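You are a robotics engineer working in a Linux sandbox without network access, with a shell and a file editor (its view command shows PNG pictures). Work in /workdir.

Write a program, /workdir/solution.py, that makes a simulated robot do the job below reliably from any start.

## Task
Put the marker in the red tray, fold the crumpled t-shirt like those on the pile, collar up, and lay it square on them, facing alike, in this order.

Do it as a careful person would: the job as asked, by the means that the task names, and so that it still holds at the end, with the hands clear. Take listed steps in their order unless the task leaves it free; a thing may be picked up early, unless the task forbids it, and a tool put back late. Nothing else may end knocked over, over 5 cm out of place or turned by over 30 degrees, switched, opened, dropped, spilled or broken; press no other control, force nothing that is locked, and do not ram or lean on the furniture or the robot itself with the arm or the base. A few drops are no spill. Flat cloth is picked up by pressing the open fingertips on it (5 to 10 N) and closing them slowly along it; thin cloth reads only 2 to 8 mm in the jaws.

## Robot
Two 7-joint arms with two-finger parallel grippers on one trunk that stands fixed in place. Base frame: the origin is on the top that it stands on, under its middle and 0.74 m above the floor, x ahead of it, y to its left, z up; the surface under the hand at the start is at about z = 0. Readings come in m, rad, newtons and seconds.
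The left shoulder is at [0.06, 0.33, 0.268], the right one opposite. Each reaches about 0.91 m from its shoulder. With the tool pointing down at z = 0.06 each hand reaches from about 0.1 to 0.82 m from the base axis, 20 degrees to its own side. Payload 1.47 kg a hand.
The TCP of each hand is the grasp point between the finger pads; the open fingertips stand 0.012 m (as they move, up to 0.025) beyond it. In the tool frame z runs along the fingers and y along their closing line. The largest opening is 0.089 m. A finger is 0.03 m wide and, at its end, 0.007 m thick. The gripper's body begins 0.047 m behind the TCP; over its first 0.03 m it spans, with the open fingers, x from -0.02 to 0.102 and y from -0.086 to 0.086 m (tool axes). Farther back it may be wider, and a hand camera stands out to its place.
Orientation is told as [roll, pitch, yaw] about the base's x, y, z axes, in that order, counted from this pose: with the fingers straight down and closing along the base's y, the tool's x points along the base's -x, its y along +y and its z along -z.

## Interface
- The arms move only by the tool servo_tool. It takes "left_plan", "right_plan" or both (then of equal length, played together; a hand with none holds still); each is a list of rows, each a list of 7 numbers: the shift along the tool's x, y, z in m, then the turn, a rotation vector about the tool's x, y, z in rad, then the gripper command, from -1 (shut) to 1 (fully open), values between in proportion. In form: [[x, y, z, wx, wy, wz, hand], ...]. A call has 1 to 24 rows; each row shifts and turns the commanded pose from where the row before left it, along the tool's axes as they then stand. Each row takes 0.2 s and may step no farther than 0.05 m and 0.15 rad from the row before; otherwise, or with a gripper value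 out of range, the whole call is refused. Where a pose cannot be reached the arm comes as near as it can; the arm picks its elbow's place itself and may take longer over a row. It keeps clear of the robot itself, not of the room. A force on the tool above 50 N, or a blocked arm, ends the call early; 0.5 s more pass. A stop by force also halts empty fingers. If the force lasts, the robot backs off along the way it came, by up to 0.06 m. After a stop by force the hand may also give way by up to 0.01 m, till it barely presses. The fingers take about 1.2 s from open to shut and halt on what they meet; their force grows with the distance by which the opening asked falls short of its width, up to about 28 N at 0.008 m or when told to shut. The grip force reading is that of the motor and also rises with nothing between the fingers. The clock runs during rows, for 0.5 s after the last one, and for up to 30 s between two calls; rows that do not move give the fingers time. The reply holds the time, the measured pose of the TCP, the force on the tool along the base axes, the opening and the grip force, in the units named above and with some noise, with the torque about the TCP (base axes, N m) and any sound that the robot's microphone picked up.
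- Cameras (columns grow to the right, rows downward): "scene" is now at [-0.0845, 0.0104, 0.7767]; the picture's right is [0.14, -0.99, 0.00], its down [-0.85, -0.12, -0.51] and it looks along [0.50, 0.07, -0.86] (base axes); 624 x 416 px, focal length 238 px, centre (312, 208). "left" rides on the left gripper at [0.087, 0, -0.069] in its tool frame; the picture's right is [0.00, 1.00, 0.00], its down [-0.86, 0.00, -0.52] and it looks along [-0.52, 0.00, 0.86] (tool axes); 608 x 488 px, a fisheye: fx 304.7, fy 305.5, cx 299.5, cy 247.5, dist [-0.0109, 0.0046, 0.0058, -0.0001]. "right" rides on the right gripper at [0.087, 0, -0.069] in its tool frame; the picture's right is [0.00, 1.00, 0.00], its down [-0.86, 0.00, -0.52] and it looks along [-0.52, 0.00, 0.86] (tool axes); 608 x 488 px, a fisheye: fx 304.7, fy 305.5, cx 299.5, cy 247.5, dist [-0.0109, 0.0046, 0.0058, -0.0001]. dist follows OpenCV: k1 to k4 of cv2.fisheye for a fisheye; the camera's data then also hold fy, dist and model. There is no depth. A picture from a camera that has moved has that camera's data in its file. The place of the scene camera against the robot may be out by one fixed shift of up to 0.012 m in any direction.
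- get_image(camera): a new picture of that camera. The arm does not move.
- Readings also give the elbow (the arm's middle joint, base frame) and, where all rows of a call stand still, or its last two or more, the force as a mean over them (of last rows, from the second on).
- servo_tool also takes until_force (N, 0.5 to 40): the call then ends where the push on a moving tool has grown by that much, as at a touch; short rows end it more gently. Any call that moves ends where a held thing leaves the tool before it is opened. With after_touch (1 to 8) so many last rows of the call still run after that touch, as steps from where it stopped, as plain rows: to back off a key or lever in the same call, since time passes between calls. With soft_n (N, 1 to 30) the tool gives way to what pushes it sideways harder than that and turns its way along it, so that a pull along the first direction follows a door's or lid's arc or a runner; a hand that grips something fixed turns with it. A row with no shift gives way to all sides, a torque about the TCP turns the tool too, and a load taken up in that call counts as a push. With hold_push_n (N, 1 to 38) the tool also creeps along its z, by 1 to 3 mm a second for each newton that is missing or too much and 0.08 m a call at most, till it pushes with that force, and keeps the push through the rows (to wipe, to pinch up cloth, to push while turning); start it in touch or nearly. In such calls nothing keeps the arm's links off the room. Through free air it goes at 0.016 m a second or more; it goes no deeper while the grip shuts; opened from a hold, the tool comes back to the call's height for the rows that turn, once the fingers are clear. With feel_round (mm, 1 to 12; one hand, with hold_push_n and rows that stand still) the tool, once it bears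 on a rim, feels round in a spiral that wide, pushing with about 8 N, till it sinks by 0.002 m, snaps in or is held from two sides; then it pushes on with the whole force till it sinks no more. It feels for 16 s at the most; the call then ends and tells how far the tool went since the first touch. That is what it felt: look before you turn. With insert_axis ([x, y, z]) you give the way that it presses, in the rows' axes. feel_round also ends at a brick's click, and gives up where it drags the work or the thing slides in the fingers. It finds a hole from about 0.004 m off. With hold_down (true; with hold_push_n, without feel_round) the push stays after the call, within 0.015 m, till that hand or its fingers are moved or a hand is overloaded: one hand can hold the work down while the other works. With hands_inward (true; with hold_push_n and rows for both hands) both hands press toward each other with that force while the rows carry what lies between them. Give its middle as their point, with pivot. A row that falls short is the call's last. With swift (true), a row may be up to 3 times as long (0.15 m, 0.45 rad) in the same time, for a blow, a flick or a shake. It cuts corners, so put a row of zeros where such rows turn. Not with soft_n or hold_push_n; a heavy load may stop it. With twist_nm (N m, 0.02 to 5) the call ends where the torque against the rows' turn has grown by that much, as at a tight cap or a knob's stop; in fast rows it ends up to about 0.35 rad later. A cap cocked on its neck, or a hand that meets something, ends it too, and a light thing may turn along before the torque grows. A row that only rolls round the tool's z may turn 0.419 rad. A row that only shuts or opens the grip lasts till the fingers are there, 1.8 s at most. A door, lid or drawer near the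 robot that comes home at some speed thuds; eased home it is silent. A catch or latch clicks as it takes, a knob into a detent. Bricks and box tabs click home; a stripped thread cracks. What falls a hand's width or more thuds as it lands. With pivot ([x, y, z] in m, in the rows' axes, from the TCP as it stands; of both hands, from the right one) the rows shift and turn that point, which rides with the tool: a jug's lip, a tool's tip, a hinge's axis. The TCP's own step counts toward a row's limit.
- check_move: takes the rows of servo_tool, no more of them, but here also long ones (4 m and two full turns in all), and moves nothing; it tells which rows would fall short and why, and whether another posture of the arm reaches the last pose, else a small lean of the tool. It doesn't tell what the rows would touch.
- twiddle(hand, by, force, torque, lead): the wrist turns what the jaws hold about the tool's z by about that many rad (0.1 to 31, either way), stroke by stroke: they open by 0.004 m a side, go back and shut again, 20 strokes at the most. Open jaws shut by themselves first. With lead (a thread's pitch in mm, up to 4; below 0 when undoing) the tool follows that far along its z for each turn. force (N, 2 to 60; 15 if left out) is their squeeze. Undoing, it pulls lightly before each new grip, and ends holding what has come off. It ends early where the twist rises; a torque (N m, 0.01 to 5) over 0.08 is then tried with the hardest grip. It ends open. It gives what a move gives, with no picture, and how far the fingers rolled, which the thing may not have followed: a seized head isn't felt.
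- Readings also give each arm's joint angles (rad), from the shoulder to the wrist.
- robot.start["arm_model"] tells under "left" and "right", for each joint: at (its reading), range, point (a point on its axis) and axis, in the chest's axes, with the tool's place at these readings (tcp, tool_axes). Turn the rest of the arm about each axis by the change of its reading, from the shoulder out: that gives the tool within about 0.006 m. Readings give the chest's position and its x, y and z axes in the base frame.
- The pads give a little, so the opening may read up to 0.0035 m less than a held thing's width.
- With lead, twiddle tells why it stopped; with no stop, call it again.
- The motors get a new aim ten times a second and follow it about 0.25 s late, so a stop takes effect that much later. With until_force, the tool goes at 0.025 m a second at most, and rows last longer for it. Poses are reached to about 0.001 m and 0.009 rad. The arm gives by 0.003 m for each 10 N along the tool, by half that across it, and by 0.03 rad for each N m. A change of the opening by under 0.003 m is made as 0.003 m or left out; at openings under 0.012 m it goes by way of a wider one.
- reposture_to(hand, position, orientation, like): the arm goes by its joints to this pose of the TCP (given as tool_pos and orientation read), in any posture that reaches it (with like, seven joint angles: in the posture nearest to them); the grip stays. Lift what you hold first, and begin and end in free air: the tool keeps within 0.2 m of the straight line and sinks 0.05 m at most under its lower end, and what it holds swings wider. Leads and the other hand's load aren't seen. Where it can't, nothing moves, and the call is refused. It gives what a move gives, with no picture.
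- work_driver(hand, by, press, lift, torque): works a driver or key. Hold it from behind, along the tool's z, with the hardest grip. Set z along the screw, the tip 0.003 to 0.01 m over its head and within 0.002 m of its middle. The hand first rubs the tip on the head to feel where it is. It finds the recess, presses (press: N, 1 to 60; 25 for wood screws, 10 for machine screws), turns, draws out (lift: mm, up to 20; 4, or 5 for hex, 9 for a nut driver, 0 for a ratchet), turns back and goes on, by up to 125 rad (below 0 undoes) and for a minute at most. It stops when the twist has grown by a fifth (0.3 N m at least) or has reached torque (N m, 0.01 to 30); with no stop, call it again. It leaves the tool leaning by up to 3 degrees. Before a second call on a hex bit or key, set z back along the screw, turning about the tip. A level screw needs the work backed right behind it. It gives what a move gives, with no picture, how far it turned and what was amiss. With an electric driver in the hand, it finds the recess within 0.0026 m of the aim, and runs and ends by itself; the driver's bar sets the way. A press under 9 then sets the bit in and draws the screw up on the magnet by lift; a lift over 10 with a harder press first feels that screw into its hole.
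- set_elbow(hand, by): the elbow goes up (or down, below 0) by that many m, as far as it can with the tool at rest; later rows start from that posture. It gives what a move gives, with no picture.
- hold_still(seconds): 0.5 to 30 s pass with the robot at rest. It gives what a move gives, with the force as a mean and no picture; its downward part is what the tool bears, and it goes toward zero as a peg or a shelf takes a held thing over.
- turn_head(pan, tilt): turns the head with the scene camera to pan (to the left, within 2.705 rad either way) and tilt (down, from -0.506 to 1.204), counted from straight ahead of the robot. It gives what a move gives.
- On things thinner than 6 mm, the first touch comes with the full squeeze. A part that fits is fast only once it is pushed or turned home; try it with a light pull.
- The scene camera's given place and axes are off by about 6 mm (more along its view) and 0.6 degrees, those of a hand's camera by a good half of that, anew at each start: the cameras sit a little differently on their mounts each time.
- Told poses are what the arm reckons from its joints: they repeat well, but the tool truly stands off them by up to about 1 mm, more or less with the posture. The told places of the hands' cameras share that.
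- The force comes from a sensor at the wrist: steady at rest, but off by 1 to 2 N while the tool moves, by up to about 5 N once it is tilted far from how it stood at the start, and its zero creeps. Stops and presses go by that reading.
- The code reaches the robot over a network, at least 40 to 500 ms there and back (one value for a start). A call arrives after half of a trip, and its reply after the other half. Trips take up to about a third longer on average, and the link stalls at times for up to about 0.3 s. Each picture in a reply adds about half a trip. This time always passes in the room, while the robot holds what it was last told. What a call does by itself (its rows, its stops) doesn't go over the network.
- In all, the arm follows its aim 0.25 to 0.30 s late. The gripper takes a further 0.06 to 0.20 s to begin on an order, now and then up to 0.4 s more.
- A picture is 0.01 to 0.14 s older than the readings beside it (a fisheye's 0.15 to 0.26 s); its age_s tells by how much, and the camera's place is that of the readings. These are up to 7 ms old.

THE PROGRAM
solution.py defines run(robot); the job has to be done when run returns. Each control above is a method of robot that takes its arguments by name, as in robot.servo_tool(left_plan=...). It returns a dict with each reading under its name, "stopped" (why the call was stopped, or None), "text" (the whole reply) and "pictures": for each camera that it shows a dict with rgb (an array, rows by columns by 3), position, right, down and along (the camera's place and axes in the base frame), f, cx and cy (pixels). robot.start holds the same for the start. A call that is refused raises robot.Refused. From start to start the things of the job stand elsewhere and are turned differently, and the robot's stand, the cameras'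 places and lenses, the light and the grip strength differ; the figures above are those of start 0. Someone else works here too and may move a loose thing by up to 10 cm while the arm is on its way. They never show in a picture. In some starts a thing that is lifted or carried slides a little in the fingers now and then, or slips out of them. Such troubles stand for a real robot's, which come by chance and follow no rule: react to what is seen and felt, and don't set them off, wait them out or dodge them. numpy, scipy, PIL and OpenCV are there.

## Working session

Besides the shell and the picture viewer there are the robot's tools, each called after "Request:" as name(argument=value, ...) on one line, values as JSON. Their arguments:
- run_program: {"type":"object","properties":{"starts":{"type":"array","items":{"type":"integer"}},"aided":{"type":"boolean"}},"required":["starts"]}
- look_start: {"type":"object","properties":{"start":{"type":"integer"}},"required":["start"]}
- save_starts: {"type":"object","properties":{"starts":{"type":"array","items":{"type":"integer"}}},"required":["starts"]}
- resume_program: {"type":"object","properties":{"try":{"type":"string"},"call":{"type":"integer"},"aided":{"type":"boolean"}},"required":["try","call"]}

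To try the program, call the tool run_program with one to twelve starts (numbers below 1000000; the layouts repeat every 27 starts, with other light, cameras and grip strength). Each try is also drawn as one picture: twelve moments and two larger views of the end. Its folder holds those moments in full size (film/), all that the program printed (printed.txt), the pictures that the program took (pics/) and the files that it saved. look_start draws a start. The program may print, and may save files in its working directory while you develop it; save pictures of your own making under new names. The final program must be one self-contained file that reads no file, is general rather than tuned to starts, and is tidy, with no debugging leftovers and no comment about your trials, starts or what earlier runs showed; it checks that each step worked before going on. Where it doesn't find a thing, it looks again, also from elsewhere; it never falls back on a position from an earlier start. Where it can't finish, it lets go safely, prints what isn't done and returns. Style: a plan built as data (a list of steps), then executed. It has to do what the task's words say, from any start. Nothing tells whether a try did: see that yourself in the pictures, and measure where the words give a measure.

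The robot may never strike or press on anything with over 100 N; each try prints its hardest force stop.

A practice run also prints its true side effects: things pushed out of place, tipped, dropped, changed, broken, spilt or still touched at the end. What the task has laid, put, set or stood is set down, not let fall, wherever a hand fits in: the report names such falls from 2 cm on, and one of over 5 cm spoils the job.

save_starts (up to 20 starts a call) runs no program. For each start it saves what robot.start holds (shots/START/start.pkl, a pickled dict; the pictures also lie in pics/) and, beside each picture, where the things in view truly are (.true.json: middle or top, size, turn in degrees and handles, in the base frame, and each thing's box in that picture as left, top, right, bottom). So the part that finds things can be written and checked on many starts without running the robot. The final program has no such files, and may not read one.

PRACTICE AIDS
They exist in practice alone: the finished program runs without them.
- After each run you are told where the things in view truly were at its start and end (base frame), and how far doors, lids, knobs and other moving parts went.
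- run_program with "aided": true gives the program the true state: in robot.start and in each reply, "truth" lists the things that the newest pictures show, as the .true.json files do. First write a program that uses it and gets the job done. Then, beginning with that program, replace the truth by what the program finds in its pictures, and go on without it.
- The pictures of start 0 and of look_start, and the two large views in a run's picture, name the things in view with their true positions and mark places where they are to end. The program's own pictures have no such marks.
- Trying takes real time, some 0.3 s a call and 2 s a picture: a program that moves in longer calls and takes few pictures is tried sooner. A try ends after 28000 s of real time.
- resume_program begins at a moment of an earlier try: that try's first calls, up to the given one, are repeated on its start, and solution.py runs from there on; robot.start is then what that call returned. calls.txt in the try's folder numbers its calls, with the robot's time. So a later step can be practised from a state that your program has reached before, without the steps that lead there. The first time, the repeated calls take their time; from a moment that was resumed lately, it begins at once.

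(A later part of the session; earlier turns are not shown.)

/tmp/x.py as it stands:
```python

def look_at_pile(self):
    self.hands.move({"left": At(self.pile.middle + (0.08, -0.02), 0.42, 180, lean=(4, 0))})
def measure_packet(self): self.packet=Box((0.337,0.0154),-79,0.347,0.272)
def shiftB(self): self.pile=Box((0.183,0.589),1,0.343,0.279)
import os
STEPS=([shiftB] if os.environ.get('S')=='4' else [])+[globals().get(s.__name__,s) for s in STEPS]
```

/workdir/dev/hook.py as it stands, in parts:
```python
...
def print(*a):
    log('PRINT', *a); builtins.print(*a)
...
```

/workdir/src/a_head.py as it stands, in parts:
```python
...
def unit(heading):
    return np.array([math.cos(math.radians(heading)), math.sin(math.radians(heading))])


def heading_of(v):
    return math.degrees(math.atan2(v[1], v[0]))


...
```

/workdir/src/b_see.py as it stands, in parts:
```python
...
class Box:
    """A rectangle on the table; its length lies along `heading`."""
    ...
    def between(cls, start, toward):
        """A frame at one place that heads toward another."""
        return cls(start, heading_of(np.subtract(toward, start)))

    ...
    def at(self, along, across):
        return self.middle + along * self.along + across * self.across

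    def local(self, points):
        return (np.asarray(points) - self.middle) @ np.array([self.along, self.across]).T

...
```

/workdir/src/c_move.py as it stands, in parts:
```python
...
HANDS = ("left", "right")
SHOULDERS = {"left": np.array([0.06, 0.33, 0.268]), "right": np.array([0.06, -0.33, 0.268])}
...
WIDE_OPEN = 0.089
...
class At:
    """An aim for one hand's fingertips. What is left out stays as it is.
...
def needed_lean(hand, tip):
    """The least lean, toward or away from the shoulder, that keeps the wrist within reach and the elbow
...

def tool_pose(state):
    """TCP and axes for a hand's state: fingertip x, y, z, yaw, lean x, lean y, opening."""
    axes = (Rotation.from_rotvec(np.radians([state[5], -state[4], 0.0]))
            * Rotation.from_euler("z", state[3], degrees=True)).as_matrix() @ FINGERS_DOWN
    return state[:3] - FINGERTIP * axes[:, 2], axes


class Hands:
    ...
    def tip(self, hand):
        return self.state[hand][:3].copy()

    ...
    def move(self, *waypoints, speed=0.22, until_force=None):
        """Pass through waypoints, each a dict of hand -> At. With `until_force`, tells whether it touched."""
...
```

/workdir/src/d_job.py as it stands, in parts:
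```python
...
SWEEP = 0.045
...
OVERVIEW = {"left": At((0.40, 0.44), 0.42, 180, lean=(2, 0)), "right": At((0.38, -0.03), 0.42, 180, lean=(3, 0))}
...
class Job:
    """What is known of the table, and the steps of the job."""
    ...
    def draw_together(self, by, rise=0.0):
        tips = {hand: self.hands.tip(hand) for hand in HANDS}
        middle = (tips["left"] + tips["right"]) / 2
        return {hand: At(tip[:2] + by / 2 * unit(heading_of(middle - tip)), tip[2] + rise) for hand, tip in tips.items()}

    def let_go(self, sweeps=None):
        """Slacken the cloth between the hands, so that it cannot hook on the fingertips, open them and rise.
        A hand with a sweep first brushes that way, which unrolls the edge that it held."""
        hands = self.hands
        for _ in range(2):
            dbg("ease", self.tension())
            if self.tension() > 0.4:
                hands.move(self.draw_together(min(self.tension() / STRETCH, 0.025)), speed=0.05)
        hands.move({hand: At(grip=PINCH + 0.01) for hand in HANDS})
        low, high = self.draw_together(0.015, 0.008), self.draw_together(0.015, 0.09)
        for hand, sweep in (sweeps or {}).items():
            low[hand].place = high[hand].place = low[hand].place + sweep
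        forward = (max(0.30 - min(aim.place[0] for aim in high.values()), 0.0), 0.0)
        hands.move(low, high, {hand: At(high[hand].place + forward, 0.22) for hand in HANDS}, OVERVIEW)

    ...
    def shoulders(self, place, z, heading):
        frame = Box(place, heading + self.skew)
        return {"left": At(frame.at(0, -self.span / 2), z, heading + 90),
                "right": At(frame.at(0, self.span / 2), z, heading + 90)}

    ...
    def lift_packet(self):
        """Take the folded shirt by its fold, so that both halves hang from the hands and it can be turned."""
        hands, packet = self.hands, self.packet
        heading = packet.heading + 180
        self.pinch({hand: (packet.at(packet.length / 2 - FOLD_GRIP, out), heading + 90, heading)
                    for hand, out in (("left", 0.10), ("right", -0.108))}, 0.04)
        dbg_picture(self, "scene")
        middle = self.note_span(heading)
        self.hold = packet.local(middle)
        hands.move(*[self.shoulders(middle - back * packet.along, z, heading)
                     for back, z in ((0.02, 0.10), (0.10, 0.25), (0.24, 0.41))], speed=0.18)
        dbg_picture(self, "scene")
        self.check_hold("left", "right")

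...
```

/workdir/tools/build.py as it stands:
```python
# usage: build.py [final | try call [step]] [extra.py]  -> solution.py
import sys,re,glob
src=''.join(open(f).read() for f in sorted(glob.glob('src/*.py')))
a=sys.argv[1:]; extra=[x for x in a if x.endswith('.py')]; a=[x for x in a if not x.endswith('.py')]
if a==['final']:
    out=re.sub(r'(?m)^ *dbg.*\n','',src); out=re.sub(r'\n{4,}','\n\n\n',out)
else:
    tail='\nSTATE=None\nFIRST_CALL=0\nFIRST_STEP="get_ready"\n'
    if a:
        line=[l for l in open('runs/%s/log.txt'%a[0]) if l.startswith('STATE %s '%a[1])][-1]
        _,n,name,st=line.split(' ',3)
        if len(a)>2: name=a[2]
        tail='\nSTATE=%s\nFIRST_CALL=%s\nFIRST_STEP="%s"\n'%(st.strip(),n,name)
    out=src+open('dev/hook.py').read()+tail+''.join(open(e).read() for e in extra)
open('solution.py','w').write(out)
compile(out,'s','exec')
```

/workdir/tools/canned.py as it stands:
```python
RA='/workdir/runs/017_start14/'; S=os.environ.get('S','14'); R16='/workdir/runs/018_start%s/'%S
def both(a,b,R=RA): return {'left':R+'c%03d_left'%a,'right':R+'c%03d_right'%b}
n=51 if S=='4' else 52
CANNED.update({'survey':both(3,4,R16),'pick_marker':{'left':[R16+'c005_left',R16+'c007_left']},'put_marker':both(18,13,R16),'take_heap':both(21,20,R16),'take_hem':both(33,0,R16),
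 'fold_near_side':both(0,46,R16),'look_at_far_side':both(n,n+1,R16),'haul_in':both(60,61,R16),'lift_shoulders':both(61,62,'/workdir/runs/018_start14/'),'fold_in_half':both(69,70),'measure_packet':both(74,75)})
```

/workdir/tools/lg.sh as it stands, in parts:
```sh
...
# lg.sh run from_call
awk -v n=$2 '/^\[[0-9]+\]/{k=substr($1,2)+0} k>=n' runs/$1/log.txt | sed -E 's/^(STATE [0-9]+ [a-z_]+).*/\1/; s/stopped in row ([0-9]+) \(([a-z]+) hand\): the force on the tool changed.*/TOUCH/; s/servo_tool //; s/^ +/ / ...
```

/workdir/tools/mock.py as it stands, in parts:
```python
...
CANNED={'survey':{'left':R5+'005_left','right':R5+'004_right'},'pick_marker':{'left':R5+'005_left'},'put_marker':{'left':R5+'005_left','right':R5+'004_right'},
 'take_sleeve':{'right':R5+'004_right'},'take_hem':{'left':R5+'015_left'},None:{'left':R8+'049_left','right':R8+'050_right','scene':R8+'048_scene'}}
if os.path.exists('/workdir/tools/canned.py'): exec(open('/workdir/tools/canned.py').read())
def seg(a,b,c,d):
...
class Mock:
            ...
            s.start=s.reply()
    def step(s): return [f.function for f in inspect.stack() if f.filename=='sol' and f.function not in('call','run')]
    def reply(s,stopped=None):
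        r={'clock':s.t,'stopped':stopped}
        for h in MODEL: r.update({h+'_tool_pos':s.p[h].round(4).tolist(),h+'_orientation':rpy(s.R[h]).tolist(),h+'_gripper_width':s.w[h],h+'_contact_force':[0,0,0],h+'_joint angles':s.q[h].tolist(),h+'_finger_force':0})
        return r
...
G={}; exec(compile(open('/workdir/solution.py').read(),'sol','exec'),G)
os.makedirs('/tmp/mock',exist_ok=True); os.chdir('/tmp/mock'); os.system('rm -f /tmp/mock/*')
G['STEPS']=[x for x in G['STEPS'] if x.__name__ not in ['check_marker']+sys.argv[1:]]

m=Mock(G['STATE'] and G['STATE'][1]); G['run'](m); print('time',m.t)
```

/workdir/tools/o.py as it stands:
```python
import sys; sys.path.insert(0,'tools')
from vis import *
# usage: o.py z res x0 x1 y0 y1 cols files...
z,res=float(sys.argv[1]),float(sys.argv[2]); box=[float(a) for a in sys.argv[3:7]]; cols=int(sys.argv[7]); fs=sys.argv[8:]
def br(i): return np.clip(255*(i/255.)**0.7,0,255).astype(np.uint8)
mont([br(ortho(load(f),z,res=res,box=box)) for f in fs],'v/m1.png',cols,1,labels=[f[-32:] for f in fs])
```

```bash
cd /workdir && python3 - <<'E'
s=open('tools/mock.py').read()
s=s[:s.index("G['STEPS']=")]+"m=Mock(G['STATE'] and G['STATE'][1]); G['run'](m); print('time',m.t)\n"
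s=s.replace("r={'clock':s.t,'stopped':stopped}","r={'clock':s.t,'stopped':stopped,'text':''}")
s=s.replace("not in('call','run')]","not in('call','run','attempt','_run')]")
open('tools/mock.py','w').write(s)
open('tools/canned.py','w').write('''S=os.environ.get('S','6'); R='/workdir/runs/%s/'%{'6':'020_start6','4':'019_start4'}[S]
def both(a,b): return {'left':R+'c%03d_left'%a,'right':R+'c%03d_right'%b}
CANNED.update({'survey':both(3,4),'pick_marker':{'left':[R+'c005_left',R+'c007_left']},'put_marker':both(18,13),'check_marker':both(18,13),'take_heap':both(21,20),'take_hem':both(33,0),
 'fold_near_side':both(0,46),'look_at_far_side':both(51,52),'haul_in':both(60,61),'lift_shoulders':both(74,75) if S=='4' else both(60,61)})
''')
open('/tmp/x.py','w').write('''
import os
TS=float(os.environ.get('TS','-0.128'))
Job.tray_side=lambda self: TS
def look_at_pile(self,height=0):
    x, y = max(self.pile.middle[0], 0.30), min(self.pile.middle[1], 0.62)
    self.hands.move({"left": At((x+0.02,y), 0.42, 180, WIDE_OPEN, lean=(4, 0))}); print('pile',self.pile.middle)
Job.look_at_pile=look_at_pile
def fold_in_half(self):
    hands=self.hands; held = (hands.tip("left")[:2] + hands.tip("right")[:2]) / 2
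    hem=Box(held+0.29*unit(hands.state['left'][3]-90),hands.state['left'][3]-90)
    hands.move(*[self.shoulders(hem.at(back, 0), z, hem.heading) for back, z in ((-0.12, 0.19), (-0.03, 0.09), (-0.01, 0.035))], speed=0.16)
    self.let_go({hand: SWEEP * hem.along for hand in HANDS}); self.hem=hem
def measure_packet(self): self.packet=Box(self.hem.at(-0.135,0),self.hem.heading-180,0.352,0.272); print('packet',self.packet.middle,self.packet.heading)
def check_stack(self): self.look_at_pile()
PLAN=[s._replace(action=globals().get(s.action.__name__,s.action)) for s in PLAN]
''')
E
python3 tools/build.py /tmp/x.py; for c in "6 -0.128" "6 -0.092" "4 -0.132" "4 -0.18"; do set -- $c; echo "== $c"; S=$1 TS=$2 python3 tools/mock.py 2>&1 | cut -c1-230; done
```

```text
== 6 -0.128
MOCK take_heap {'right elbow': -0.095} (np.float64(0.249), 4, 0)
MOCK shake_out {'right elbow': -0.091} (np.float64(0.297), 3, 3)
MOCK shake_out {'right elbow': -0.093} (np.float64(0.264), 2, 3)
MOCK shake_out {'right elbow': -0.086} (np.float64(0.264), 2, 3)
MOCK shake_out {'right elbow': -0.086, 'left elbow': -0.115} (np.float64(0.182), 4, 5)
MOCK take_hem {'right elbow': -0.086} (np.float64(0.113), 2, 5)
MOCK take_hem {'right elbow': -0.086} (np.float64(0.105), 2, 5)
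MOCK take_hem {'right elbow': -0.086} (np.float64(0.107), 2, 5)
MOCK spread {'right elbow': -0.087} (np.float64(0.119), 2, 5)
MOCK lift_shoulders {'left elbow': -0.089} (np.float64(0.046), 4, 5)
MOCK lift_shoulders {} (np.float64(0.014), 3, 3)
MOCK fold_in_half {} (np.float64(0.005), 2, 3)
packet [0.3274 0.0767] -87.24909918309453
pile [0.3316 0.637 ]
pile [0.405  0.4147]
MOCK lift_packet {} (np.float64(-0.007), 2, 3)
MOCK lay_packet {} (np.float64(-0.002), 2, 3)
MOCK lay_packet {} (np.float64(0.049), 1, 4)
pile [0.405  0.4147]
pile [0.3316 0.637 ]
Done: the marker is in the tray, and the shirt lies folded on the pile.
time 181.39999999999998
== 6 -0.092
MOCK take_heap {'right elbow': -0.095} (np.float64(0.249), 4, 0)
MOCK shake_out {'right elbow': -0.091} (np.float64(0.297), 3, 3)
MOCK shake_out {'right elbow': -0.093} (np.float64(0.264), 2, 3)
MOCK shake_out {'right elbow': -0.086} (np.float64(0.264), 2, 3)
MOCK shake_out {'right elbow': -0.086, 'left elbow': -0.115} (np.float64(0.182), 4, 5)
MOCK take_hem {'right elbow': -0.086} (np.float64(0.113), 2, 5)
MOCK take_hem {'right elbow': -0.086} (np.float64(0.105), 2, 5)
MOCK take_hem {'right elbow': -0.086} (np.float64(0.107), 2, 5)
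MOCK lift_shoulders {'left elbow': -0.089} (np.float64(0.046), 4, 5)
MOCK lift_shoulders {} (np.float64(0.029), 2, 3)
MOCK fold_in_half {} (np.float64(0.044), 2, 3)
MOCK fold_in_half {} (np.float64(-0.004), 2, 3)
packet [0.3208 0.113 ] -89.94113493208033
pile [0.3316 0.637 ]
pile [0.405  0.4461]
MOCK lift_packet {} (np.float64(-0.029), 2, 3)
MOCK lay_packet {} (np.float64(-0.022), 2, 3)
MOCK lay_packet {} (np.float64(0.04), 2, 3)
pile [0.405  0.4461]
pile [0.3316 0.637 ]
Done: the marker is in the tray, and the shirt lies folded on the pile.
time 180.99999999999997
== 4 -0.132
MOCK take_heap {'right elbow': -0.095, 'left elbow': -0.086} (np.float64(0.145), 4, 0)
MOCK take_heap {'left elbow': -0.095} (np.float64(0.292), 0, 3)
MOCK shake_out {'right elbow': -0.114} (np.float64(0.247), 1, 3)
MOCK shake_out {'right elbow': -0.118} (np.float64(0.235), 1, 3)
MOCK shake_out {'right elbow': -0.116} (np.float64(0.235), 1, 3)
MOCK shake_out {'left elbow': -0.12, 'right elbow': -0.116} (np.float64(0.192), 4, 5)
MOCK take_hem {'right elbow': -0.116} (np.float64(0.138), 2, 5)
MOCK take_hem {'right elbow': -0.116} (np.float64(0.137), 2, 5)
MOCK take_hem {'right elbow': -0.116} (np.float64(0.138), 2, 5)
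MOCK spread {'right elbow': -0.119} (np.float64(0.13), 3, 5)
Traceback (most recent call last):
  File "sol", line 1210, in run
  File "sol", line 1140, in run
  File "sol", line 1126, in attempt
  File "sol", line 905, in lift_shoulders
  File "sol", line 641, in silhouette
  File "sol", line 525, in picture
  File "sol", line 1168, in call
  File "/workdir/tools/mock.py", line 64, in get_image
    return {'pictures':{camera:vis.load((f or CANNED[None][camera])+'.png')}}
                               ~~~~~~~~^^^^^^^^^^^^^^^^^^^^^^^^^^^^^^^^^^^^
  File "/workdir/tools/vis.py", line 5, in load
    c=json.load(open(png[:-4]+'.json'))
                ~~~~^^^^^^^^^^^^^^^^^^
FileNotFoundError: [Errno 2] No such file or directory: '/workdir/runs/019_start4/c074_left.json'

time 118.20000000000002
== 4 -0.18
MOCK take_heap {'right elbow': -0.095, 'left elbow': -0.086} (np.float64(0.145), 4, 0)
MOCK take_heap {'left elbow': -0.095} (np.float64(0.292), 0, 3)
MOCK shake_out {'right elbow': -0.114} (np.float64(0.247), 1, 3)
MOCK shake_out {'right elbow': -0.118} (np.float64(0.235), 1, 3)
MOCK shake_out {'right elbow': -0.116} (np.float64(0.235), 1, 3)
MOCK shake_out {'left elbow': -0.12, 'right elbow': -0.116} (np.float64(0.192), 4, 5)
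MOCK take_hem {'right elbow': -0.116} (np.float64(0.138), 2, 5)
MOCK take_hem {'right elbow': -0.116} (np.float64(0.137), 2, 5)
MOCK take_hem {'right elbow': -0.116} (np.float64(0.138), 2, 5)
MOCK spread {'right elbow': -0.12} (np.float64(0.137), 2, 5)
Traceback (most recent call last):
  File "sol", line 1210, in run
  File "sol", line 1140, in run
  File "sol", line 1126, in attempt
  File "sol", line 905, in lift_shoulders
  File "sol", line 641, in silhouette
  File "sol", line 525, in picture
  File "sol", line 1168, in call
  File "/workdir/tools/mock.py", line 64, in get_image
    return {'pictures':{camera:vis.load((f or CANNED[None][camera])+'.png')}}
                               ~~~~~~~~^^^^^^^^^^^^^^^^^^^^^^^^^^^^^^^^^^^^
  File "/workdir/tools/vis.py", line 5, in load
    c=json.load(open(png[:-4]+'.json'))
                ~~~~^^^^^^^^^^^^^^^^^^
FileNotFoundError: [Errno 2] No such file or directory: '/workdir/runs/019_start4/c074_left.json'

time 118.20000000000002
```

```bash
cd /workdir && python3 - <<'E'
s=open('src/c_move.py').read()
def rep(a,b):
    global s
    assert s.count(a)==1,a
    s=s.replace(a,b)
rep('''def tool_pose(state):''','''def splayed(aims):
    """Aims for both hands, with the wrists leant apart where the right hand stands close under the left arm."""
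    left_arm = Box.between(SHOULDERS["left"][:2], aims["left"].place)
    splay = np.interp(-left_arm.local(aims["right"].place)[1], (0.08, 0.21), (16, 0))
    for hand, away in (("left", left_arm.across), ("right", -left_arm.across)):
        aim = aims[hand]
        shifted = aim.place + 0.272 * math.sin(math.radians(splay)) * away
        aim.lean = needed_lean(hand, np.array([*shifted, aim.z])) - splay * away
    return aims


def tool_pose(state):''')
open('src/c_move.py','w').write(s)
s=open('src/d_job.py').read()
rep('''        return {"left": At(frame.at(0, -self.span / 2), z, heading + 90),
                "right": At(frame.at(0, self.span / 2), z, heading + 90)}''','''        return splayed({"left": At(frame.at(0, -self.span / 2), z, heading + 90),
                        "right": At(frame.at(0, self.span / 2), z, heading + 90)})''')
rep('''        return {hand: At(tip[:2] + by / 2 * unit(heading_of(middle - tip)), tip[2] + rise) for hand, tip in tips.items()}''',
'''        return splayed({hand: At(tip[:2] + by / 2 * unit(heading_of(middle - tip)), tip[2] + rise)
                        for hand, tip in tips.items()})''')
rep('''        hands.move(low, high, {hand: At(high[hand].place + forward, 0.22) for hand in HANDS}, OVERVIEW)''',
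'''        clear = {hand: At(high[hand].place + forward, 0.22) for hand in HANDS}
        hands.move(splayed(low), splayed(high), splayed(clear), OVERVIEW)''')
rep('''self.shoulders(middle - back * packet.along, z, heading)
                     for back, z in ((0.02, 0.10), (0.10, 0.25), (0.24, 0.41))]''','''self.shoulders(middle - back * packet.along, z, heading + turn)
                     for back, z, turn in ((0.02, 0.10, 0), (0.09, 0.25, 5), (0.19, 0.41, 20))]''')
open('src/d_job.py','w').write(s)
s=open('tools/canned.py').read().replace('both(74,75) if','both(68,69) if')
open('tools/canned.py','w').write(s)
E
ls runs/019_start4/c*.png | xargs -n1 basename | tr '\n' ' '; sed -i "s/both(68,69) if/both(73,74) if/" tools/canned.py
python3 tools/build.py /tmp/x.py; for c in "6 -0.128" "6 -0.092" "4 -0.132" "4 -0.18"; do set -- $c; echo "== $c"; S=$1 TS=$2 python3 tools/mock.py 2>&1 | grep -v -e take_h -e shake_out | cut -c1-230; done
```

```text
c003_left.png c004_right.png c005_left.png c007_left.png c013_right.png c018_left.png c020_right.png c021_left.png c027_scene.png c029_scene.png c033_left.png c034_scene.png c042_scene.png c046_right.png c048_right.png c051_left.png c052_right.png c060_left.png c061_right.png c067_scene.png c073_left.png c074_right.png c080_scene.png c081_left.png c082_right.png == 6 -0.128
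MOCK spread {'right elbow': -0.087} (np.float64(0.119), 2, 5)
MOCK lift_shoulders {'left elbow': -0.089} (np.float64(0.046), 4, 5)
MOCK lift_shoulders {} (np.float64(0.023), 3, 3)
packet [0.3274 0.0767] -87.24909918309453
pile [0.3316 0.637 ]
pile [0.405  0.4147]
MOCK lay_packet {'left elbow': -0.141} (np.float64(0.07), 4, 5)
MOCK lay_packet {'left elbow': -0.159} (np.float64(0.083), 0, 6)
pile [0.405  0.4147]
pile [0.3316 0.637 ]
Done: the marker is in the tray, and the shirt lies folded on the pile.
time 181.39999999999998
== 6 -0.092
MOCK lift_shoulders {'left elbow': -0.089} (np.float64(0.046), 4, 5)
MOCK lift_shoulders {} (np.float64(0.047), 2, 3)
packet [0.3208 0.113 ] -89.94113493208033
pile [0.3316 0.637 ]
pile [0.405  0.4461]
MOCK lift_packet {} (np.float64(0.036), 2, 3)
MOCK lift_packet {} (np.float64(0.044), 2, 3)
MOCK lay_packet {'left elbow': -0.158} (np.float64(0.073), 4, 5)
MOCK lay_packet {'left elbow': -0.174} (np.float64(0.081), 0, 6)
pile [0.405  0.4461]
pile [0.3316 0.637 ]
Done: the marker is in the tray, and the shirt lies folded on the pile.
time 180.99999999999997
== 4 -0.132
MOCK spread {'right elbow': -0.119} (np.float64(0.13), 3, 5)
MOCK lift_shoulders {} (np.float64(0.046), 4, 5)
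MOCK lift_shoulders {} (np.float64(0.014), 3, 3)
packet [0.3308 0.0724] -93.79431207303645
pile [0.1911 0.5871]
pile [0.3859 0.4112]
MOCK lift_packet {} (np.float64(0.043), 4, 5)
MOCK lay_packet {} (np.float64(0.046), 1, 4)
pile [0.3859 0.4112]
pile [0.1911 0.5871]
Done: the marker is in the tray, and the shirt lies folded on the pile.
time 216.60000000000005
== 4 -0.18
MOCK spread {'right elbow': -0.12} (np.float64(0.137), 2, 5)
MOCK lift_shoulders {} (np.float64(0.046), 4, 5)
MOCK lift_shoulders {} (np.float64(0.013), 2, 3)
packet [0.3309 0.0709] -93.81932129422745
pile [0.1911 0.5871]
pile [0.3859 0.4097]
MOCK lift_packet {} (np.float64(0.042), 4, 5)
pile [0.3859 0.4097]
MOCK return_pile {'left elbow': -0.086} (np.float64(0.203), 2, 4)
pile [0.1911 0.5871]
Done: the marker is in the tray, and the shirt lies folded on the pile.
time 216.60000000000002
```

```bash
cd /workdir && python3 - <<'E'
s=open('src/c_move.py').read()
a=s.index('def splayed'); b=s.index('def tool_pose')
s=s[:a]+'''def splayed(aims):
    """Aims for both hands, with the wrists leant apart where the right one would stand close under the left arm."""
    left_arm = Box.between(SHOULDERS["left"][:2], aims["left"].place)
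    right = aims["right"]
    wrist = right.place - 0.272 * np.radians(needed_lean("right", np.array([*right.place, right.z])))
    splay = np.interp(-left_arm.local(wrist)[1], (0.08, 0.21), (16, 0))
    for hand, away in (("left", left_arm.across), ("right", unit(-90))):
        aim = aims[hand]
        shifted = aim.place + 0.272 * math.radians(splay) * away
        aim.lean = needed_lean(hand, np.array([*shifted, aim.z])) - splay * away
    return aims


'''+s[b:]
open('src/c_move.py','w').write(s)
E
python3 tools/build.py /tmp/x.py; for c in "6 -0.21" "6 -0.092" "4 -0.132" "6 -0.128"; do set -- $c; echo "== $c"; S=$1 TS=$2 python3 tools/mock.py 2>&1 | grep -v -e take_h -e shake_out -e spread -e ^pile| cut -c1-230; done; awk '/^STATE.*lift_shoulders/{p=1} p' /tmp/mock/log.txt | grep -v -e pic -e PRINT | sed -E 's/^(STATE [0-9]+ [a-z_]+).*/\1/; s/F \[0, 0, 0\] w [0-9.]*//; s/^ +//; s/, /,/g' | cut -c1-130 | grep -v '^\[' | sed -n '8,52p'
```

```text
== 6 -0.21
MOCK lift_shoulders {'left elbow': -0.086} (np.float64(0.046), 4, 5)
packet [0.3372 0.0231] -83.39395075591847
MOCK lift_packet {} (np.float64(0.041), 4, 5)
Done: the marker is in the tray, and the shirt lies folded on the pile.
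time 183.79999999999995
== 6 -0.092
MOCK lift_shoulders {'left elbow': -0.089} (np.float64(0.046), 4, 5)
packet [0.3208 0.113 ] -89.94113493208033
MOCK lift_packet {} (np.float64(0.036), 2, 3)
MOCK lift_packet {} (np.float64(0.044), 2, 3)
MOCK lay_packet {'left elbow': -0.145} (np.float64(0.07), 4, 5)
MOCK lay_packet {'left elbow': -0.165} (np.float64(0.081), 0, 6)
Done: the marker is in the tray, and the shirt lies folded on the pile.
time 180.99999999999997
== 4 -0.132
MOCK lift_shoulders {} (np.float64(0.046), 4, 5)
MOCK lift_shoulders {} (np.float64(0.027), 4, 3)
packet [0.3308 0.0724] -93.79431207303645
MOCK lift_packet {} (np.float64(0.043), 4, 5)
MOCK lay_packet {} (np.float64(0.04), 1, 4)
MOCK lay_packet {} (np.float64(0.029), 1, 4)
Done: the marker is in the tray, and the shirt lies folded on the pile.
time 216.60000000000005
== 6 -0.128
MOCK lift_shoulders {'left elbow': -0.089} (np.float64(0.046), 4, 5)
packet [0.3274 0.0767] -87.24909918309453
MOCK lay_packet {'left elbow': -0.13} (np.float64(0.068), 4, 5)
MOCK lay_packet {'left elbow': -0.153} (np.float64(0.08), 4, 5)
Done: the marker is in the tray, and the shirt lies folded on the pile.
time 181.39999999999998
l [0.4486,-0.0722,0.3244] [8.0,-10.0,-178.0]  q [0.09,0.39,0.8,1.4,-0.06,1.46,0.91] E 
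r [0.2313,-0.0787,0.3242] [3.0,-15.0,-178.0]  q [0.96,-0.42,-0.09,2.15,0.12,1.62,0.83] E 
STATE 68 fold_in_half
l [0.4334,0.2103,0.059] [15.0,-6.0,-178.0]  q [-0.38,0.11,0.58,2.49,0.37,0.63,-0.06] E 
r [0.2117,0.1924,0.059] [-16.0,1.0,-177.0]  q [1.12,0.37,0.16,2.2,0.09,0.31,1.13] E 
l [0.4334,0.2103,0.059] [15.0,-6.0,-178.0]  q [-0.38,0.11,0.58,2.49,0.37,0.63,-0.06] E 
r [0.2117,0.1924,0.059] [-16.0,1.0,-177.0]  q [1.12,0.37,0.16,2.2,0.09,0.31,1.13] E 
l [0.3991,0.44,0.445] [0.0,2.0,-180.0]  q [-0.66,-0.38,0.24,1.78,0.1,1.7,-0.42] E 
r [0.3787,-0.03,0.445] [-0.0,3.0,180.0]  q [0.85,-0.1,-0.07,1.53,-0.04,1.67,0.78] E 
STATE 71 measure_packet
STATE 71 fetch_pile
l [0.3498,0.62,0.4449] [0.0,4.0,-180.0]  q [-0.78,-0.2,-0.03,1.64,0.05,1.65,-0.81] E 
l [0.285,0.818,0.065] [0.0,0.0,90.0]  q [-0.94,0.45,-0.21,1.96,0.13,0.75,-2.8] E 
l [0.285,0.818,0.019] [0.0,0.0,90.0]  q [-0.96,0.54,-0.19,1.96,0.16,0.65,-2.82] E 
l [0.3584,0.5707,0.019] [0.0,0.0,90.0]  q [-0.55,0.16,-0.12,2.57,0.05,0.41,-2.29] E 
l [0.3584,0.5957,0.165] [0.0,0.0,90.0]  q [-0.57,-0.15,-0.16,2.4,-0.03,0.89,-2.27] E 
l [0.4232,0.4147,0.4449] [0.0,4.0,-180.0]  q [-0.65,-0.36,0.3,1.77,0.13,1.65,-0.35] E 
STATE 77 lift_packet
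l [0.4352,-0.0824,0.065] [0.0,0.0,-177.0]  q [0.08,0.71,0.87,1.83,-0.67,0.93,1.31] E 
r [0.2274,-0.0923,0.065] [-0.0,0.0,-177.0]  q [0.93,-0.28,0.03,2.87,0.02,0.55,0.9] E 
l [0.4352,-0.0824,0.028] [0.0,0.0,-177.0]  q [0.13,0.79,0.8,1.83,-0.75,0.85,1.35] E 
r [0.2274,-0.0923,0.028] [-0.0,0.0,-177.0]  q [0.93,-0.08,0.03,2.89,0.01,0.33,0.9] E 
l [0.4352,-0.0824,0.027] [0.0,0.0,-177.0]  q [0.12,0.78,0.82,1.83,-0.73,0.87,1.35] E 
r [0.2274,-0.0923,0.027] [-0.0,0.0,-177.0]  q [0.93,-0.11,0.03,2.89,0.01,0.37,0.9] E 
l [0.4211,0.1457,0.4349] [4.0,-4.0,-157.0]  q [-1.41,0.43,2.17,1.63,-0.26,1.72,1.15] E 
r [0.2244,0.0589,0.4349] [-5.0,2.0,-157.0]  q [1.06,-0.21,0.08,1.69,0.06,1.57,0.74] E 
STATE 84 lay_packet
l [0.2046,0.5255,0.4233] [-6.0,-20.0,-89.0]  q [-2.37,1.14,2.39,1.81,-0.39,2.26,1.7] E 
r [0.2005,0.2962,0.4235] [4.0,20.0,-89.0]  q [1.19,0.35,0.21,1.15,-0.07,1.29,-0.19] E 
l [0.387,0.5168,0.22] [-0.0,-0.0,-90.0]  q [-2.11,1.13,2.03,2.28,-0.95,1.59,1.85] E 
r [0.3848,0.3005,0.2195] [5.0,10.0,-90.0]  q [1.02,0.74,0.13,1.06,-0.1,1.15,-0.43] E 
l [0.557,0.5168,0.09] [-0.0,-0.0,-90.0]  q [-1.46,1.14,1.46,1.88,-1.19,1.35,1.92] E 
r [0.55,0.2958,0.0873] [17.0,21.0,-87.0]  q [0.85,1.04,0.1,1.05,-0.13,0.59,-0.6] E 
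l [0.557,0.5168,0.09] [-0.0,-0.0,-90.0]  q [-1.46,1.14,1.46,1.88,-1.19,1.35,1.92] E 
r [0.55,0.2958,0.0873] [17.0,21.0,-87.0]  q [0.85,1.04,0.1,1.05,-0.13,0.59,-0.6] E 
l [0.3991,0.44,0.445] [0.0,2.0,-180.0]  q [-1.61,1.05,2.4,1.69,-0.82,2.15,0.55] E 
r [0.3787,-0.03,0.445] [-0.0,3.0,180.0]  q [0.85,-0.1,-0.07,1.53,-0.04,1.67,0.78] E 
STATE 92 check_stack
l [0.4232,0.4148,0.4449] [0.0,4.0,-180.0]  q [-1.56,1.01,2.37,1.68,-0.83,2.09,0.58] E 
STATE 93 return_pile
l [0.4515,0.2338,0.065] [0.0,-0.0,90.0]  q [-1.2,1.58,1.7,2.36,-1.49,1.67,-0.41] E 
l [0.4515,0.2338,0.019] [0.0,-0.0,90.0]  q [-1.21,1.62,1.58,2.37,-1.6,1.61,-0.41] E 
l [0.3781,0.481,0.019] [0.0,-0.0,90.0]  q [-2.04,1.62,1.57,2.54,-1.6,1.61,-1.07] E 
l [0.3781,0.456,0.165] [0.0,-0.0,90.0]  q [-1.93,1.51,2.01,2.46,-1.19,1.8,-0.98] E 
l [0.3498,0.62,0.4449] [0.0,4.0,-180.0]  q [-2.07,0.94,2.24,1.56,-0.81,2.03,-0.07] E 
```

```bash
cd /workdir && for r in 020_start6 022_start14; do echo == $r; awk '/^\[[0-9]+\]/{n=$1} /^      l /{match($0,/q \[[^]]*\] E [-0-9.]*/); q=substr($0,RSTART,RLENGTH); match($0,/l \[[^]]*\]/); print n, substr($0,RSTART,RLENGTH), q}' runs/$r/log.txt | awk '{k=substr($1,2)+0} k>=58' | sed 's/, /,/g'; done
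```

```text
== 020_start6
[58] l [0.3636,0.5517,0.077] q [0.01,-0.04,-0.64,2.58,-0.05,0.6,0.85] E 0.0899
[59] l [0.3995,0.4404,0.4453] q [0.36,-0.43,-0.47,1.78,-0.19,1.71,-0.12] E -0.005
[62] l [0.3603,-0.0378,0.0594] q [0.7,0.29,0.19,2.21,-0.09,0.65,0.81] E 0.156
[63] l [0.3612,-0.0373,0.0288] q [0.71,0.36,0.17,2.22,-0.12,0.56,0.83] E 0.169
[65] l [0.3615,-0.0376,0.0292] q [0.71,0.36,0.18,2.22,-0.12,0.57,0.83] E 0.1699
[66] l [0.5027,-0.1417,0.3441] q [0.72,0.5,0.15,1.09,-0.08,1.38,1.17] E 0.194
[70] l [0.434,0.2389,0.0593] q [0.32,0.04,-0.08,2.56,0.0,0.54,0.43] E 0.1219
[72] l [0.4338,0.2386,0.0595] q [0.32,0.04,-0.08,2.56,0.0,0.54,0.43] E 0.1219
[73] l [0.3988,0.4401,0.4446] q [0.18,-0.4,-0.36,1.78,-0.13,1.7,-0.18] E -0.0039
[76] l [0.4361,0.2284,0.0706] q [0.29,0.02,-0.02,2.53,0.0,0.59,0.46] E 0.1169
[77] l [0.4369,0.2279,0.0344] q [0.28,0.13,-0.02,2.54,0.0,0.47,0.45] E 0.1469
[79] l [0.4377,0.2278,0.0357] q [0.29,0.13,-0.02,2.54,-0.0,0.46,0.46] E 0.1462
[80] l [0.5268,0.2795,0.3945] q [0.18,-0.0,-0.07,1.57,-0.0,1.58,0.92] E 0.1111
[81] l [0.516,0.546,0.3844] q [-0.12,0.12,-0.35,1.45,0.04,1.57,1.1] E 0.1419
[83] l [0.2406,0.6155,0.0865] q [-0.34,-0.23,-0.7,2.69,-0.25,0.64,0.75] E 0.022
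[85] l [0.2407,0.6155,0.0867] q [-0.34,-0.23,-0.7,2.69,-0.25,0.64,0.75] E 0.022
[86] l [0.3981,0.4397,0.4444] q [0.29,-0.42,-0.43,1.78,-0.17,1.7,-0.13] E -0.006
[87] l [0.409,0.5969,0.4446] q [0.26,-0.17,-0.82,1.54,-0.09,1.66,-0.56] E 0.057
[90] l [0.3238,0.6174,0.0994] q [0.22,-0.1,-1.05,2.51,-0.13,0.69,-0.67] E 0.0681
[91] l [0.3241,0.618,0.0747] q [0.24,0.04,-1.06,2.52,0.06,0.61,-0.81] E 0.1059
[92] l [0.3251,0.6178,0.075] q [0.24,0.04,-1.06,2.52,0.06,0.6,-0.81] E 0.105
[93] l [0.3277,0.7314,0.0891] q [-0.11,0.38,-0.91,2.16,0.42,0.78,-1.28] E 0.1932
[95] l [0.3278,0.7311,0.0893] q [-0.1,0.38,-0.91,2.17,0.42,0.78,-1.28] E 0.193
[96] l [0.3244,0.7761,0.1853] q [-0.15,0.33,-0.98,1.92,0.31,1.05,-1.25] E 0.1751
[97] l [0.4085,0.5945,0.4436] q [0.24,-0.18,-0.79,1.56,-0.09,1.64,-0.55] E 0.0531
== 022_start14
[76] l [0.2153,0.7668,0.0633] q [-0.48,0.34,-0.76,2.24,0.38,0.69,-3.06] E 0.163
[77] l [0.216,0.7665,0.0171] q [-0.68,0.42,-0.52,2.26,0.39,0.55,-3.07] E 0.1679
[78] l [0.3205,0.537,0.0178] q [-0.37,0.04,-0.3,2.74,0.03,0.36,-2.25] E 0.1131
[79] l [0.3201,0.5625,0.1635] q [-0.42,-0.34,-0.3,2.57,-0.13,0.9,-2.18] E 0.0069
[80] l [0.4686,0.3656,0.4436] q [-0.44,-0.23,0.28,1.66,0.08,1.63,-0.15] E 0.05
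[85] l [0.466,-0.1234,0.0645] q [0.33,0.77,0.65,1.59,-0.54,0.97,1.35] E 0.271
[86] l [0.4664,-0.1239,0.034] q [0.36,0.82,0.62,1.59,-0.56,0.92,1.36] E 0.2768
[88] l [0.4668,-0.1247,0.0365] q [0.36,0.82,0.62,1.58,-0.56,0.93,1.36] E 0.2768
[90] l [0.4238,0.1135,0.4336] q [-0.2,-0.16,0.64,1.58,0.1,1.69,0.64] E 0.0619
[92] l [0.1731,0.4941,0.4163] q [-0.71,-0.42,-0.19,1.89,-0.02,2.22,0.7] E -0.0011
[94] l [0.3743,0.4833,0.2216] q [-0.36,-0.4,-0.08,2.45,-0.04,1.09,1.15] E -0.002
[96] l [0.5422,0.4829,0.0885] q [-0.29,0.31,-0.02,2.08,0.01,0.76,1.25] E 0.1931
[98] l [0.5419,0.4813,0.0888] q [-0.29,0.3,-0.02,2.08,0.01,0.76,1.26] E 0.1922
[99] l [0.5417,0.4811,0.0884] q [-0.29,0.3,-0.02,2.08,0.01,0.76,1.26] E 0.1922
[100] l [0.3993,0.4412,0.4436] q [-0.2,-0.36,-0.09,1.78,-0.02,1.69,-0.29] E 0.0051
[101] l [0.4582,0.361,0.4438] q [-0.13,-0.25,0.04,1.7,0.01,1.64,-0.09] E 0.038
```

```bash
cd /workdir && python3 tools/build.py
```

```text
(no output)
```

Request:
run_program(starts=[34,47], aided=true)

```text
start 34: the program ran to its end; ended at 245 s after 110 calls; force stops 0; side effects: none; picture: runs/024_start34/film.png
truly, at the start (base frame, m): marker middle [0.548, 0.463, 0.01], turned 94.0 degrees; red tray top [0.455, -0.194, 0.004], turned 125.0 degrees; blue work t-shirt middle [0.402, 0.204, 0.02], its own corners (two of the hem, then the upper outer ends) [[0.478, -0.049, 0.01], [0.417, 0.145, 0.001], [0.383, 0.245, 0.02], [0.412, -0.061, 0.006]], the middle of its top edge [0.374, 0.158, 0.002], 25% lying open; red tray middle [0.455, -0.194, 0.013], turned 125.0 degrees; folded blue t-shirt middle [0.327, 0.639, 0.029], turned 91.0 degrees; folded blue t-shirt middle [0.321, 0.633, 0.01], turned 89.0 degrees
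truly, at the end (base frame, m): marker middle [0.456, -0.197, 0.014], turned -145.0 degrees; red tray top [0.455, -0.194, 0.004], turned 125.0 degrees; blue work t-shirt middle [0.345, 0.66, 0.051], its own corners (two of the hem, then the upper outer ends) [[0.221, 0.576, 0.047], [0.201, 0.664, 0.051], [0.242, 0.702, 0.048], [0.283, 0.549, 0.048]], the middle of its top edge [0.174, 0.654, 0.041], 29% lying open; folded blue t-shirt middle [0.322, 0.652, 0.029], turned 94.0 degrees; folded blue t-shirt middle [0.316, 0.648, 0.01], turned 91.0 degrees
Done: the marker is in the tray, and the shirt lies folded on the pile.

start 47: the program ran to its end; ended at 325 s after 136 calls; force stops 0; side effects: none; picture: runs/024_start47/film.png
truly, at the start (base frame, m): marker middle [0.407, 0.469, 0.01], turned 81.0 degrees; red tray top [0.278, -0.213, 0.004], turned 106.0 degrees; blue work t-shirt middle [0.252, 0.154, 0.02], its own corners (two of the hem, then the upper outer ends) [[0.328, -0.099, 0.01], [0.267, 0.095, 0.001], [0.233, 0.195, 0.02], [0.262, -0.111, 0.006]], the middle of its top edge [0.224, 0.108, 0.002], 25% lying open; folded blue t-shirt middle [0.177, 0.589, 0.029], turned 91.0 degrees; folded blue t-shirt middle [0.171, 0.583, 0.01], turned 89.0 degrees; red tray middle [0.278, -0.213, 0.013], turned 106.0 degrees
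truly, at the end (base frame, m): marker middle [0.289, -0.223, 0.014], turned -164.0 degrees; red tray top [0.278, -0.213, 0.004], turned 106.0 degrees; blue work t-shirt middle [0.18, 0.605, 0.051], its own corners (two of the hem, then the upper outer ends) [[0.008, 0.491, 0.032], [0.06, 0.673, 0.047], [0.223, 0.704, 0.049], [-0.017, 0.539, 0.031]], the middle of its top edge [0.038, 0.705, 0.041], 31% lying open; folded blue t-shirt middle [0.177, 0.607, 0.029], turned 79.0 degrees
Done: the marker is in the tray, and the shirt lies folded on the pile.
```

```bash
cd /workdir; for s in 34 47; do echo == $s; grep -e PRINT -e SHORT runs/024_start$s/log.txt | grep -v -e ease -e 'PRINT ends' | cut -c1-220; grep STATE runs/024_start$s/log.txt | cut -d' ' -f2,3 | tr '\n' ' '; ls runs/024_start$s/c*.png | xargs -n1 basename | sed 's/.png//' | tr '\n' ' '; done
```

```text
== 34
PRINT marker [0.5507 0.4644] 271.87078527255267 False
PRINT heap [0.3632 0.0096] 31.130102354156 [0.3956 0.4418] 97.19831759621519
PRINT hem corner [0.5648 0.0418] -37.515040685243214 [0.5702 0.0345] 5.36812705654586 1.0
PRINT tension 1.65
PRINT near side [ 0.2472 -0.049 ] 84.84936430541184 1.0
PRINT seam [0.275 0.274 0.273 0.272 0.271 0.268 0.265 0.259 0.256 0.255 0.254]
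PRINT far side [ 0.2568 -0.0494] 83.45666151102955 1.0 [0.1395 0.1434]
PRINT short {'left': np.float64(-0.02861363236062378), 'right': np.float64(0.018182440130122268)}
PRINT strip [ 0.2657 -0.0504] 84.06605727668527 [0.2673 0.2799] {'left': array([ 0.3757, -0.0146]), 'right': array([0.1662, 0.0143])}
PRINT hem [0.3035 0.2635] 90.56570643417554 1.0
PRINT packet [0.3079 0.1412] -88.90227661810042 0.3632 0.2749142857142858
PRINT print [0.311  0.0763] -91.32522778040334 0.1626082659709575 [-0.0648 -0.0046]
PRINT pile [0.331  0.6438] 0.516164243221283 0.34459927728291817 0.2744753482070881
PRINT pile [0.3989 0.4788] 2.1816413402557373 0.3432397892125538 0.2753241002616925
PRINT pile [0.4072 0.4873] 6.753573894500732 0.34502523631807136 0.3088158761118782
PRINT laid [0.0062 0.0071] 5.765942537730723 stack [0.0086 0.0082] 0.0017854471055175347 0.0334917758501857
PRINT pile [0.3361 0.6646] 8.130102157592773 0.3441084239387418 0.30886424197958917
PRINT Done: the marker is in the tray, and the shirt lies folded on the pile.
0 get_ready 2 survey 4 pick_marker 13 put_marker 18 check_marker 20 take_heap 27 shake_out 34 take_hem 39 spread 47 fold_near_side 52 look_at_far_side 54 haul_in 54 fold_far_side 61 lift_shoulders 68 fold_in_half 76 measure_packet 78 fetch_pile 86 lift_packet 93 lay_packet 102 check_stack 104 return_pile c003_left c004_right c006_left c008_left c009_left c015_right c020_left c022_right c023_left c029_scene c031_scene c035_left c036_scene c044_scene c048_right c050_right c053_left c054_right c062_left c063_right c069_scene c070_left c071_right c073_scene c077_left c078_right c080_left c086_left c091_scene c093_scene c095_scene c097_scene c099_scene c104_left c110_left == 47
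PRINT marker [0.4092 0.4785] 259.98420583517253 False
PRINT heap [ 0.219  -0.0422] 31.806792694435323 [0.2458 0.387 ] 100.21968194530844
PRINT hem corner [0.3888 0.0724] -37.91172322717579 [0.3972 0.065 ] 6.5882767728242095 1.0
PRINT tension 1.0499999999999998
PRINT near side [ 0.2469 -0.0742] 86.64946160628557 1.0
PRINT far side [ 0.2567 -0.0792] 87.50048990846204 1.0 [0.1364 0.1201]
PRINT short {'left': np.float64(0.07282380484533577), 'right': np.float64(0.154434140558122)}
PRINT seam [0.171 0.173 0.173 0.173 0.174 0.173 0.173 0.172 0.17  0.172 0.172]
PRINT hauled {'left': np.float64(0.08282380484533576), 'right': np.float64(0.129434140558122)} {'left': array([0.3193, 0.5537]), 'right': array([ 0.3496, -0.0132])} [ 0.0826 -0.0449] 76.49366682355114 1.0
PRINT strip [ 0.2915 -0.0807] 87.7330997011658 [0.2486 0.2802] {'left': array([ 0.389 , -0.0526]), 'right': array([ 0.1969, -0.035 ])}
PRINT hem [0.3118 0.2331] 94.71607622874846 0.8953488372093024
PRINT packet [0.3234 0.1254] -86.1790974814626 0.36740000000000006 0.27925
PRINT print [0.3482 0.0631] -107.73102294406152 0.15073166357431197 [-0.0517 -0.0425]
PRINT pile [0.1833 0.5907] 1.5622248649597168 0.34657822213297584 0.2805502279723559
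PRINT pile [0.431 0.447] -10.527786254882812 0.35058800797457945 0.2818468395659411
PRINT missed {'right': (array([ 0.2262, -0.0392]), 183.8209025185374, 93.8209025185374)}
PRINT pile [0.4315 0.4433] -11.309928894042969 0.3569286235302912 0.3216304567250996
PRINT laid [0.014  0.0066] 8.27588758845755 stack [ 0.0012 -0.0035] 0.006340615555711748 0.03978361715915851
PRINT pile [0.1754 0.6021] -12.61932373046875 0.36048067882091706 0.31946482973077645
PRINT Done: the marker is in the tray, and the shirt lies folded on the pile.
0 get_ready 2 survey 4 pick_marker 13 put_marker 18 check_marker 20 take_heap 27 shake_out 34 take_hem 39 spread 47 fold_near_side 53 look_at_far_side 55 haul_in 64 fold_far_side 74 lift_shoulders 81 fold_in_half 89 measure_packet 91 fetch_pile 103 lift_packet 115 lay_packet 124 check_stack 126 return_pile c003_left c004_right c006_left c008_left c009_left c015_right c020_left c022_right c023_left c029_scene c031_scene c035_left c036_scene c044_scene c048_right c050_right c054_left c055_right c063_left c064_right c070_scene c075_left c076_right c082_scene c083_left c084_right c086_scene c090_left c091_right c093_left c103_left c113_scene c115_scene c117_scene c119_scene c121_scene c126_left c136_left 
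```

View /workdir/runs/024_start47/film.png

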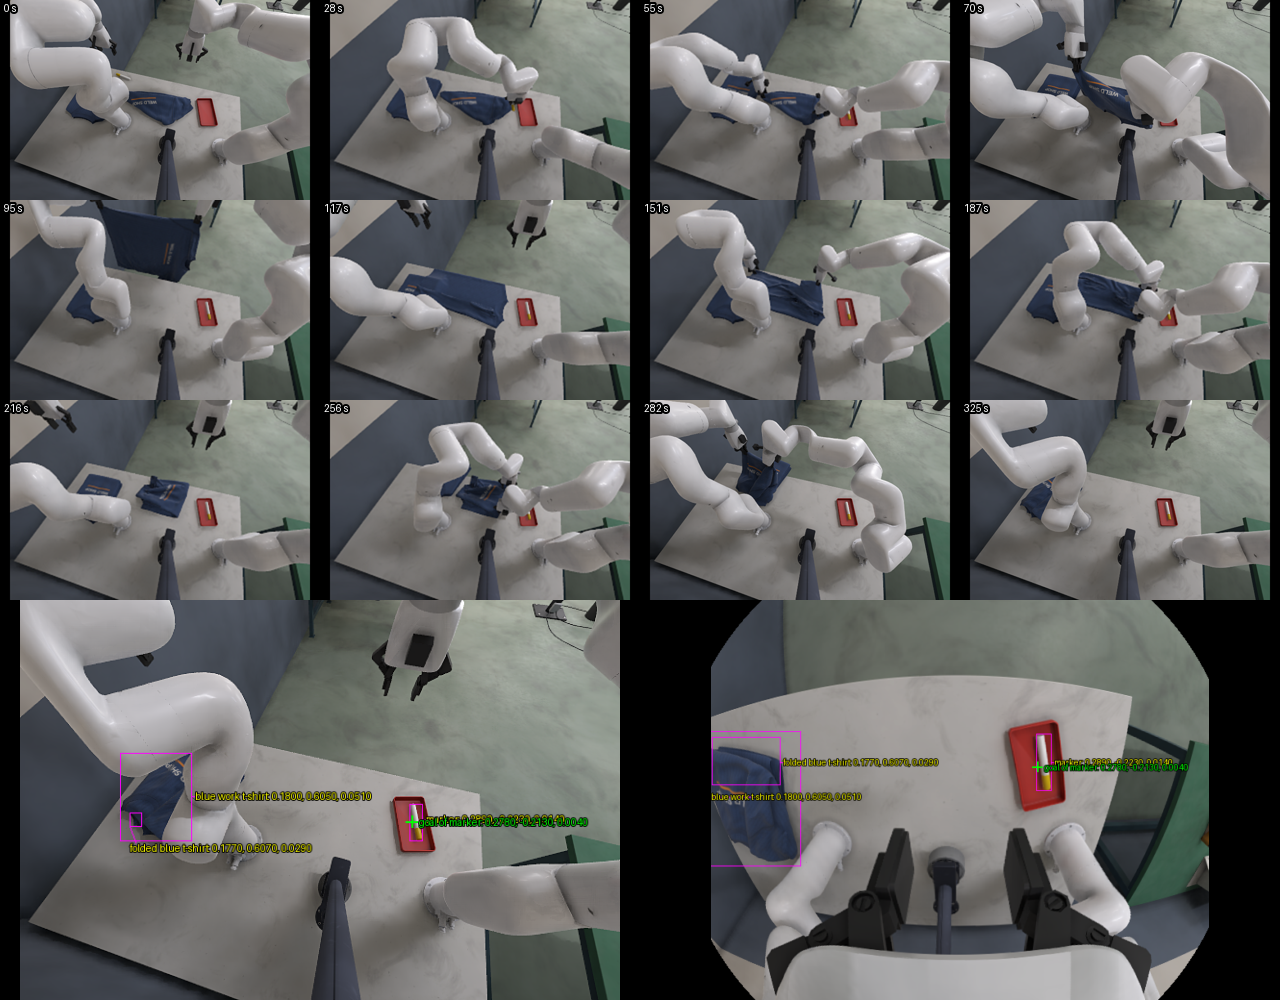

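```bash
cd /workdir && R=runs/024_start47; python3 tools/o.py 0.006 0.0016 0.0 0.6 -0.2 0.75 3 $R/c054_left.png $R/c063_left.png $R/c075_left.png $R/c055_right.png $R/c064_right.png $R/c076_right.png $R/c083_left.png $R/c091_right.png $R/c126_left.png
```

```text
(no output)
```

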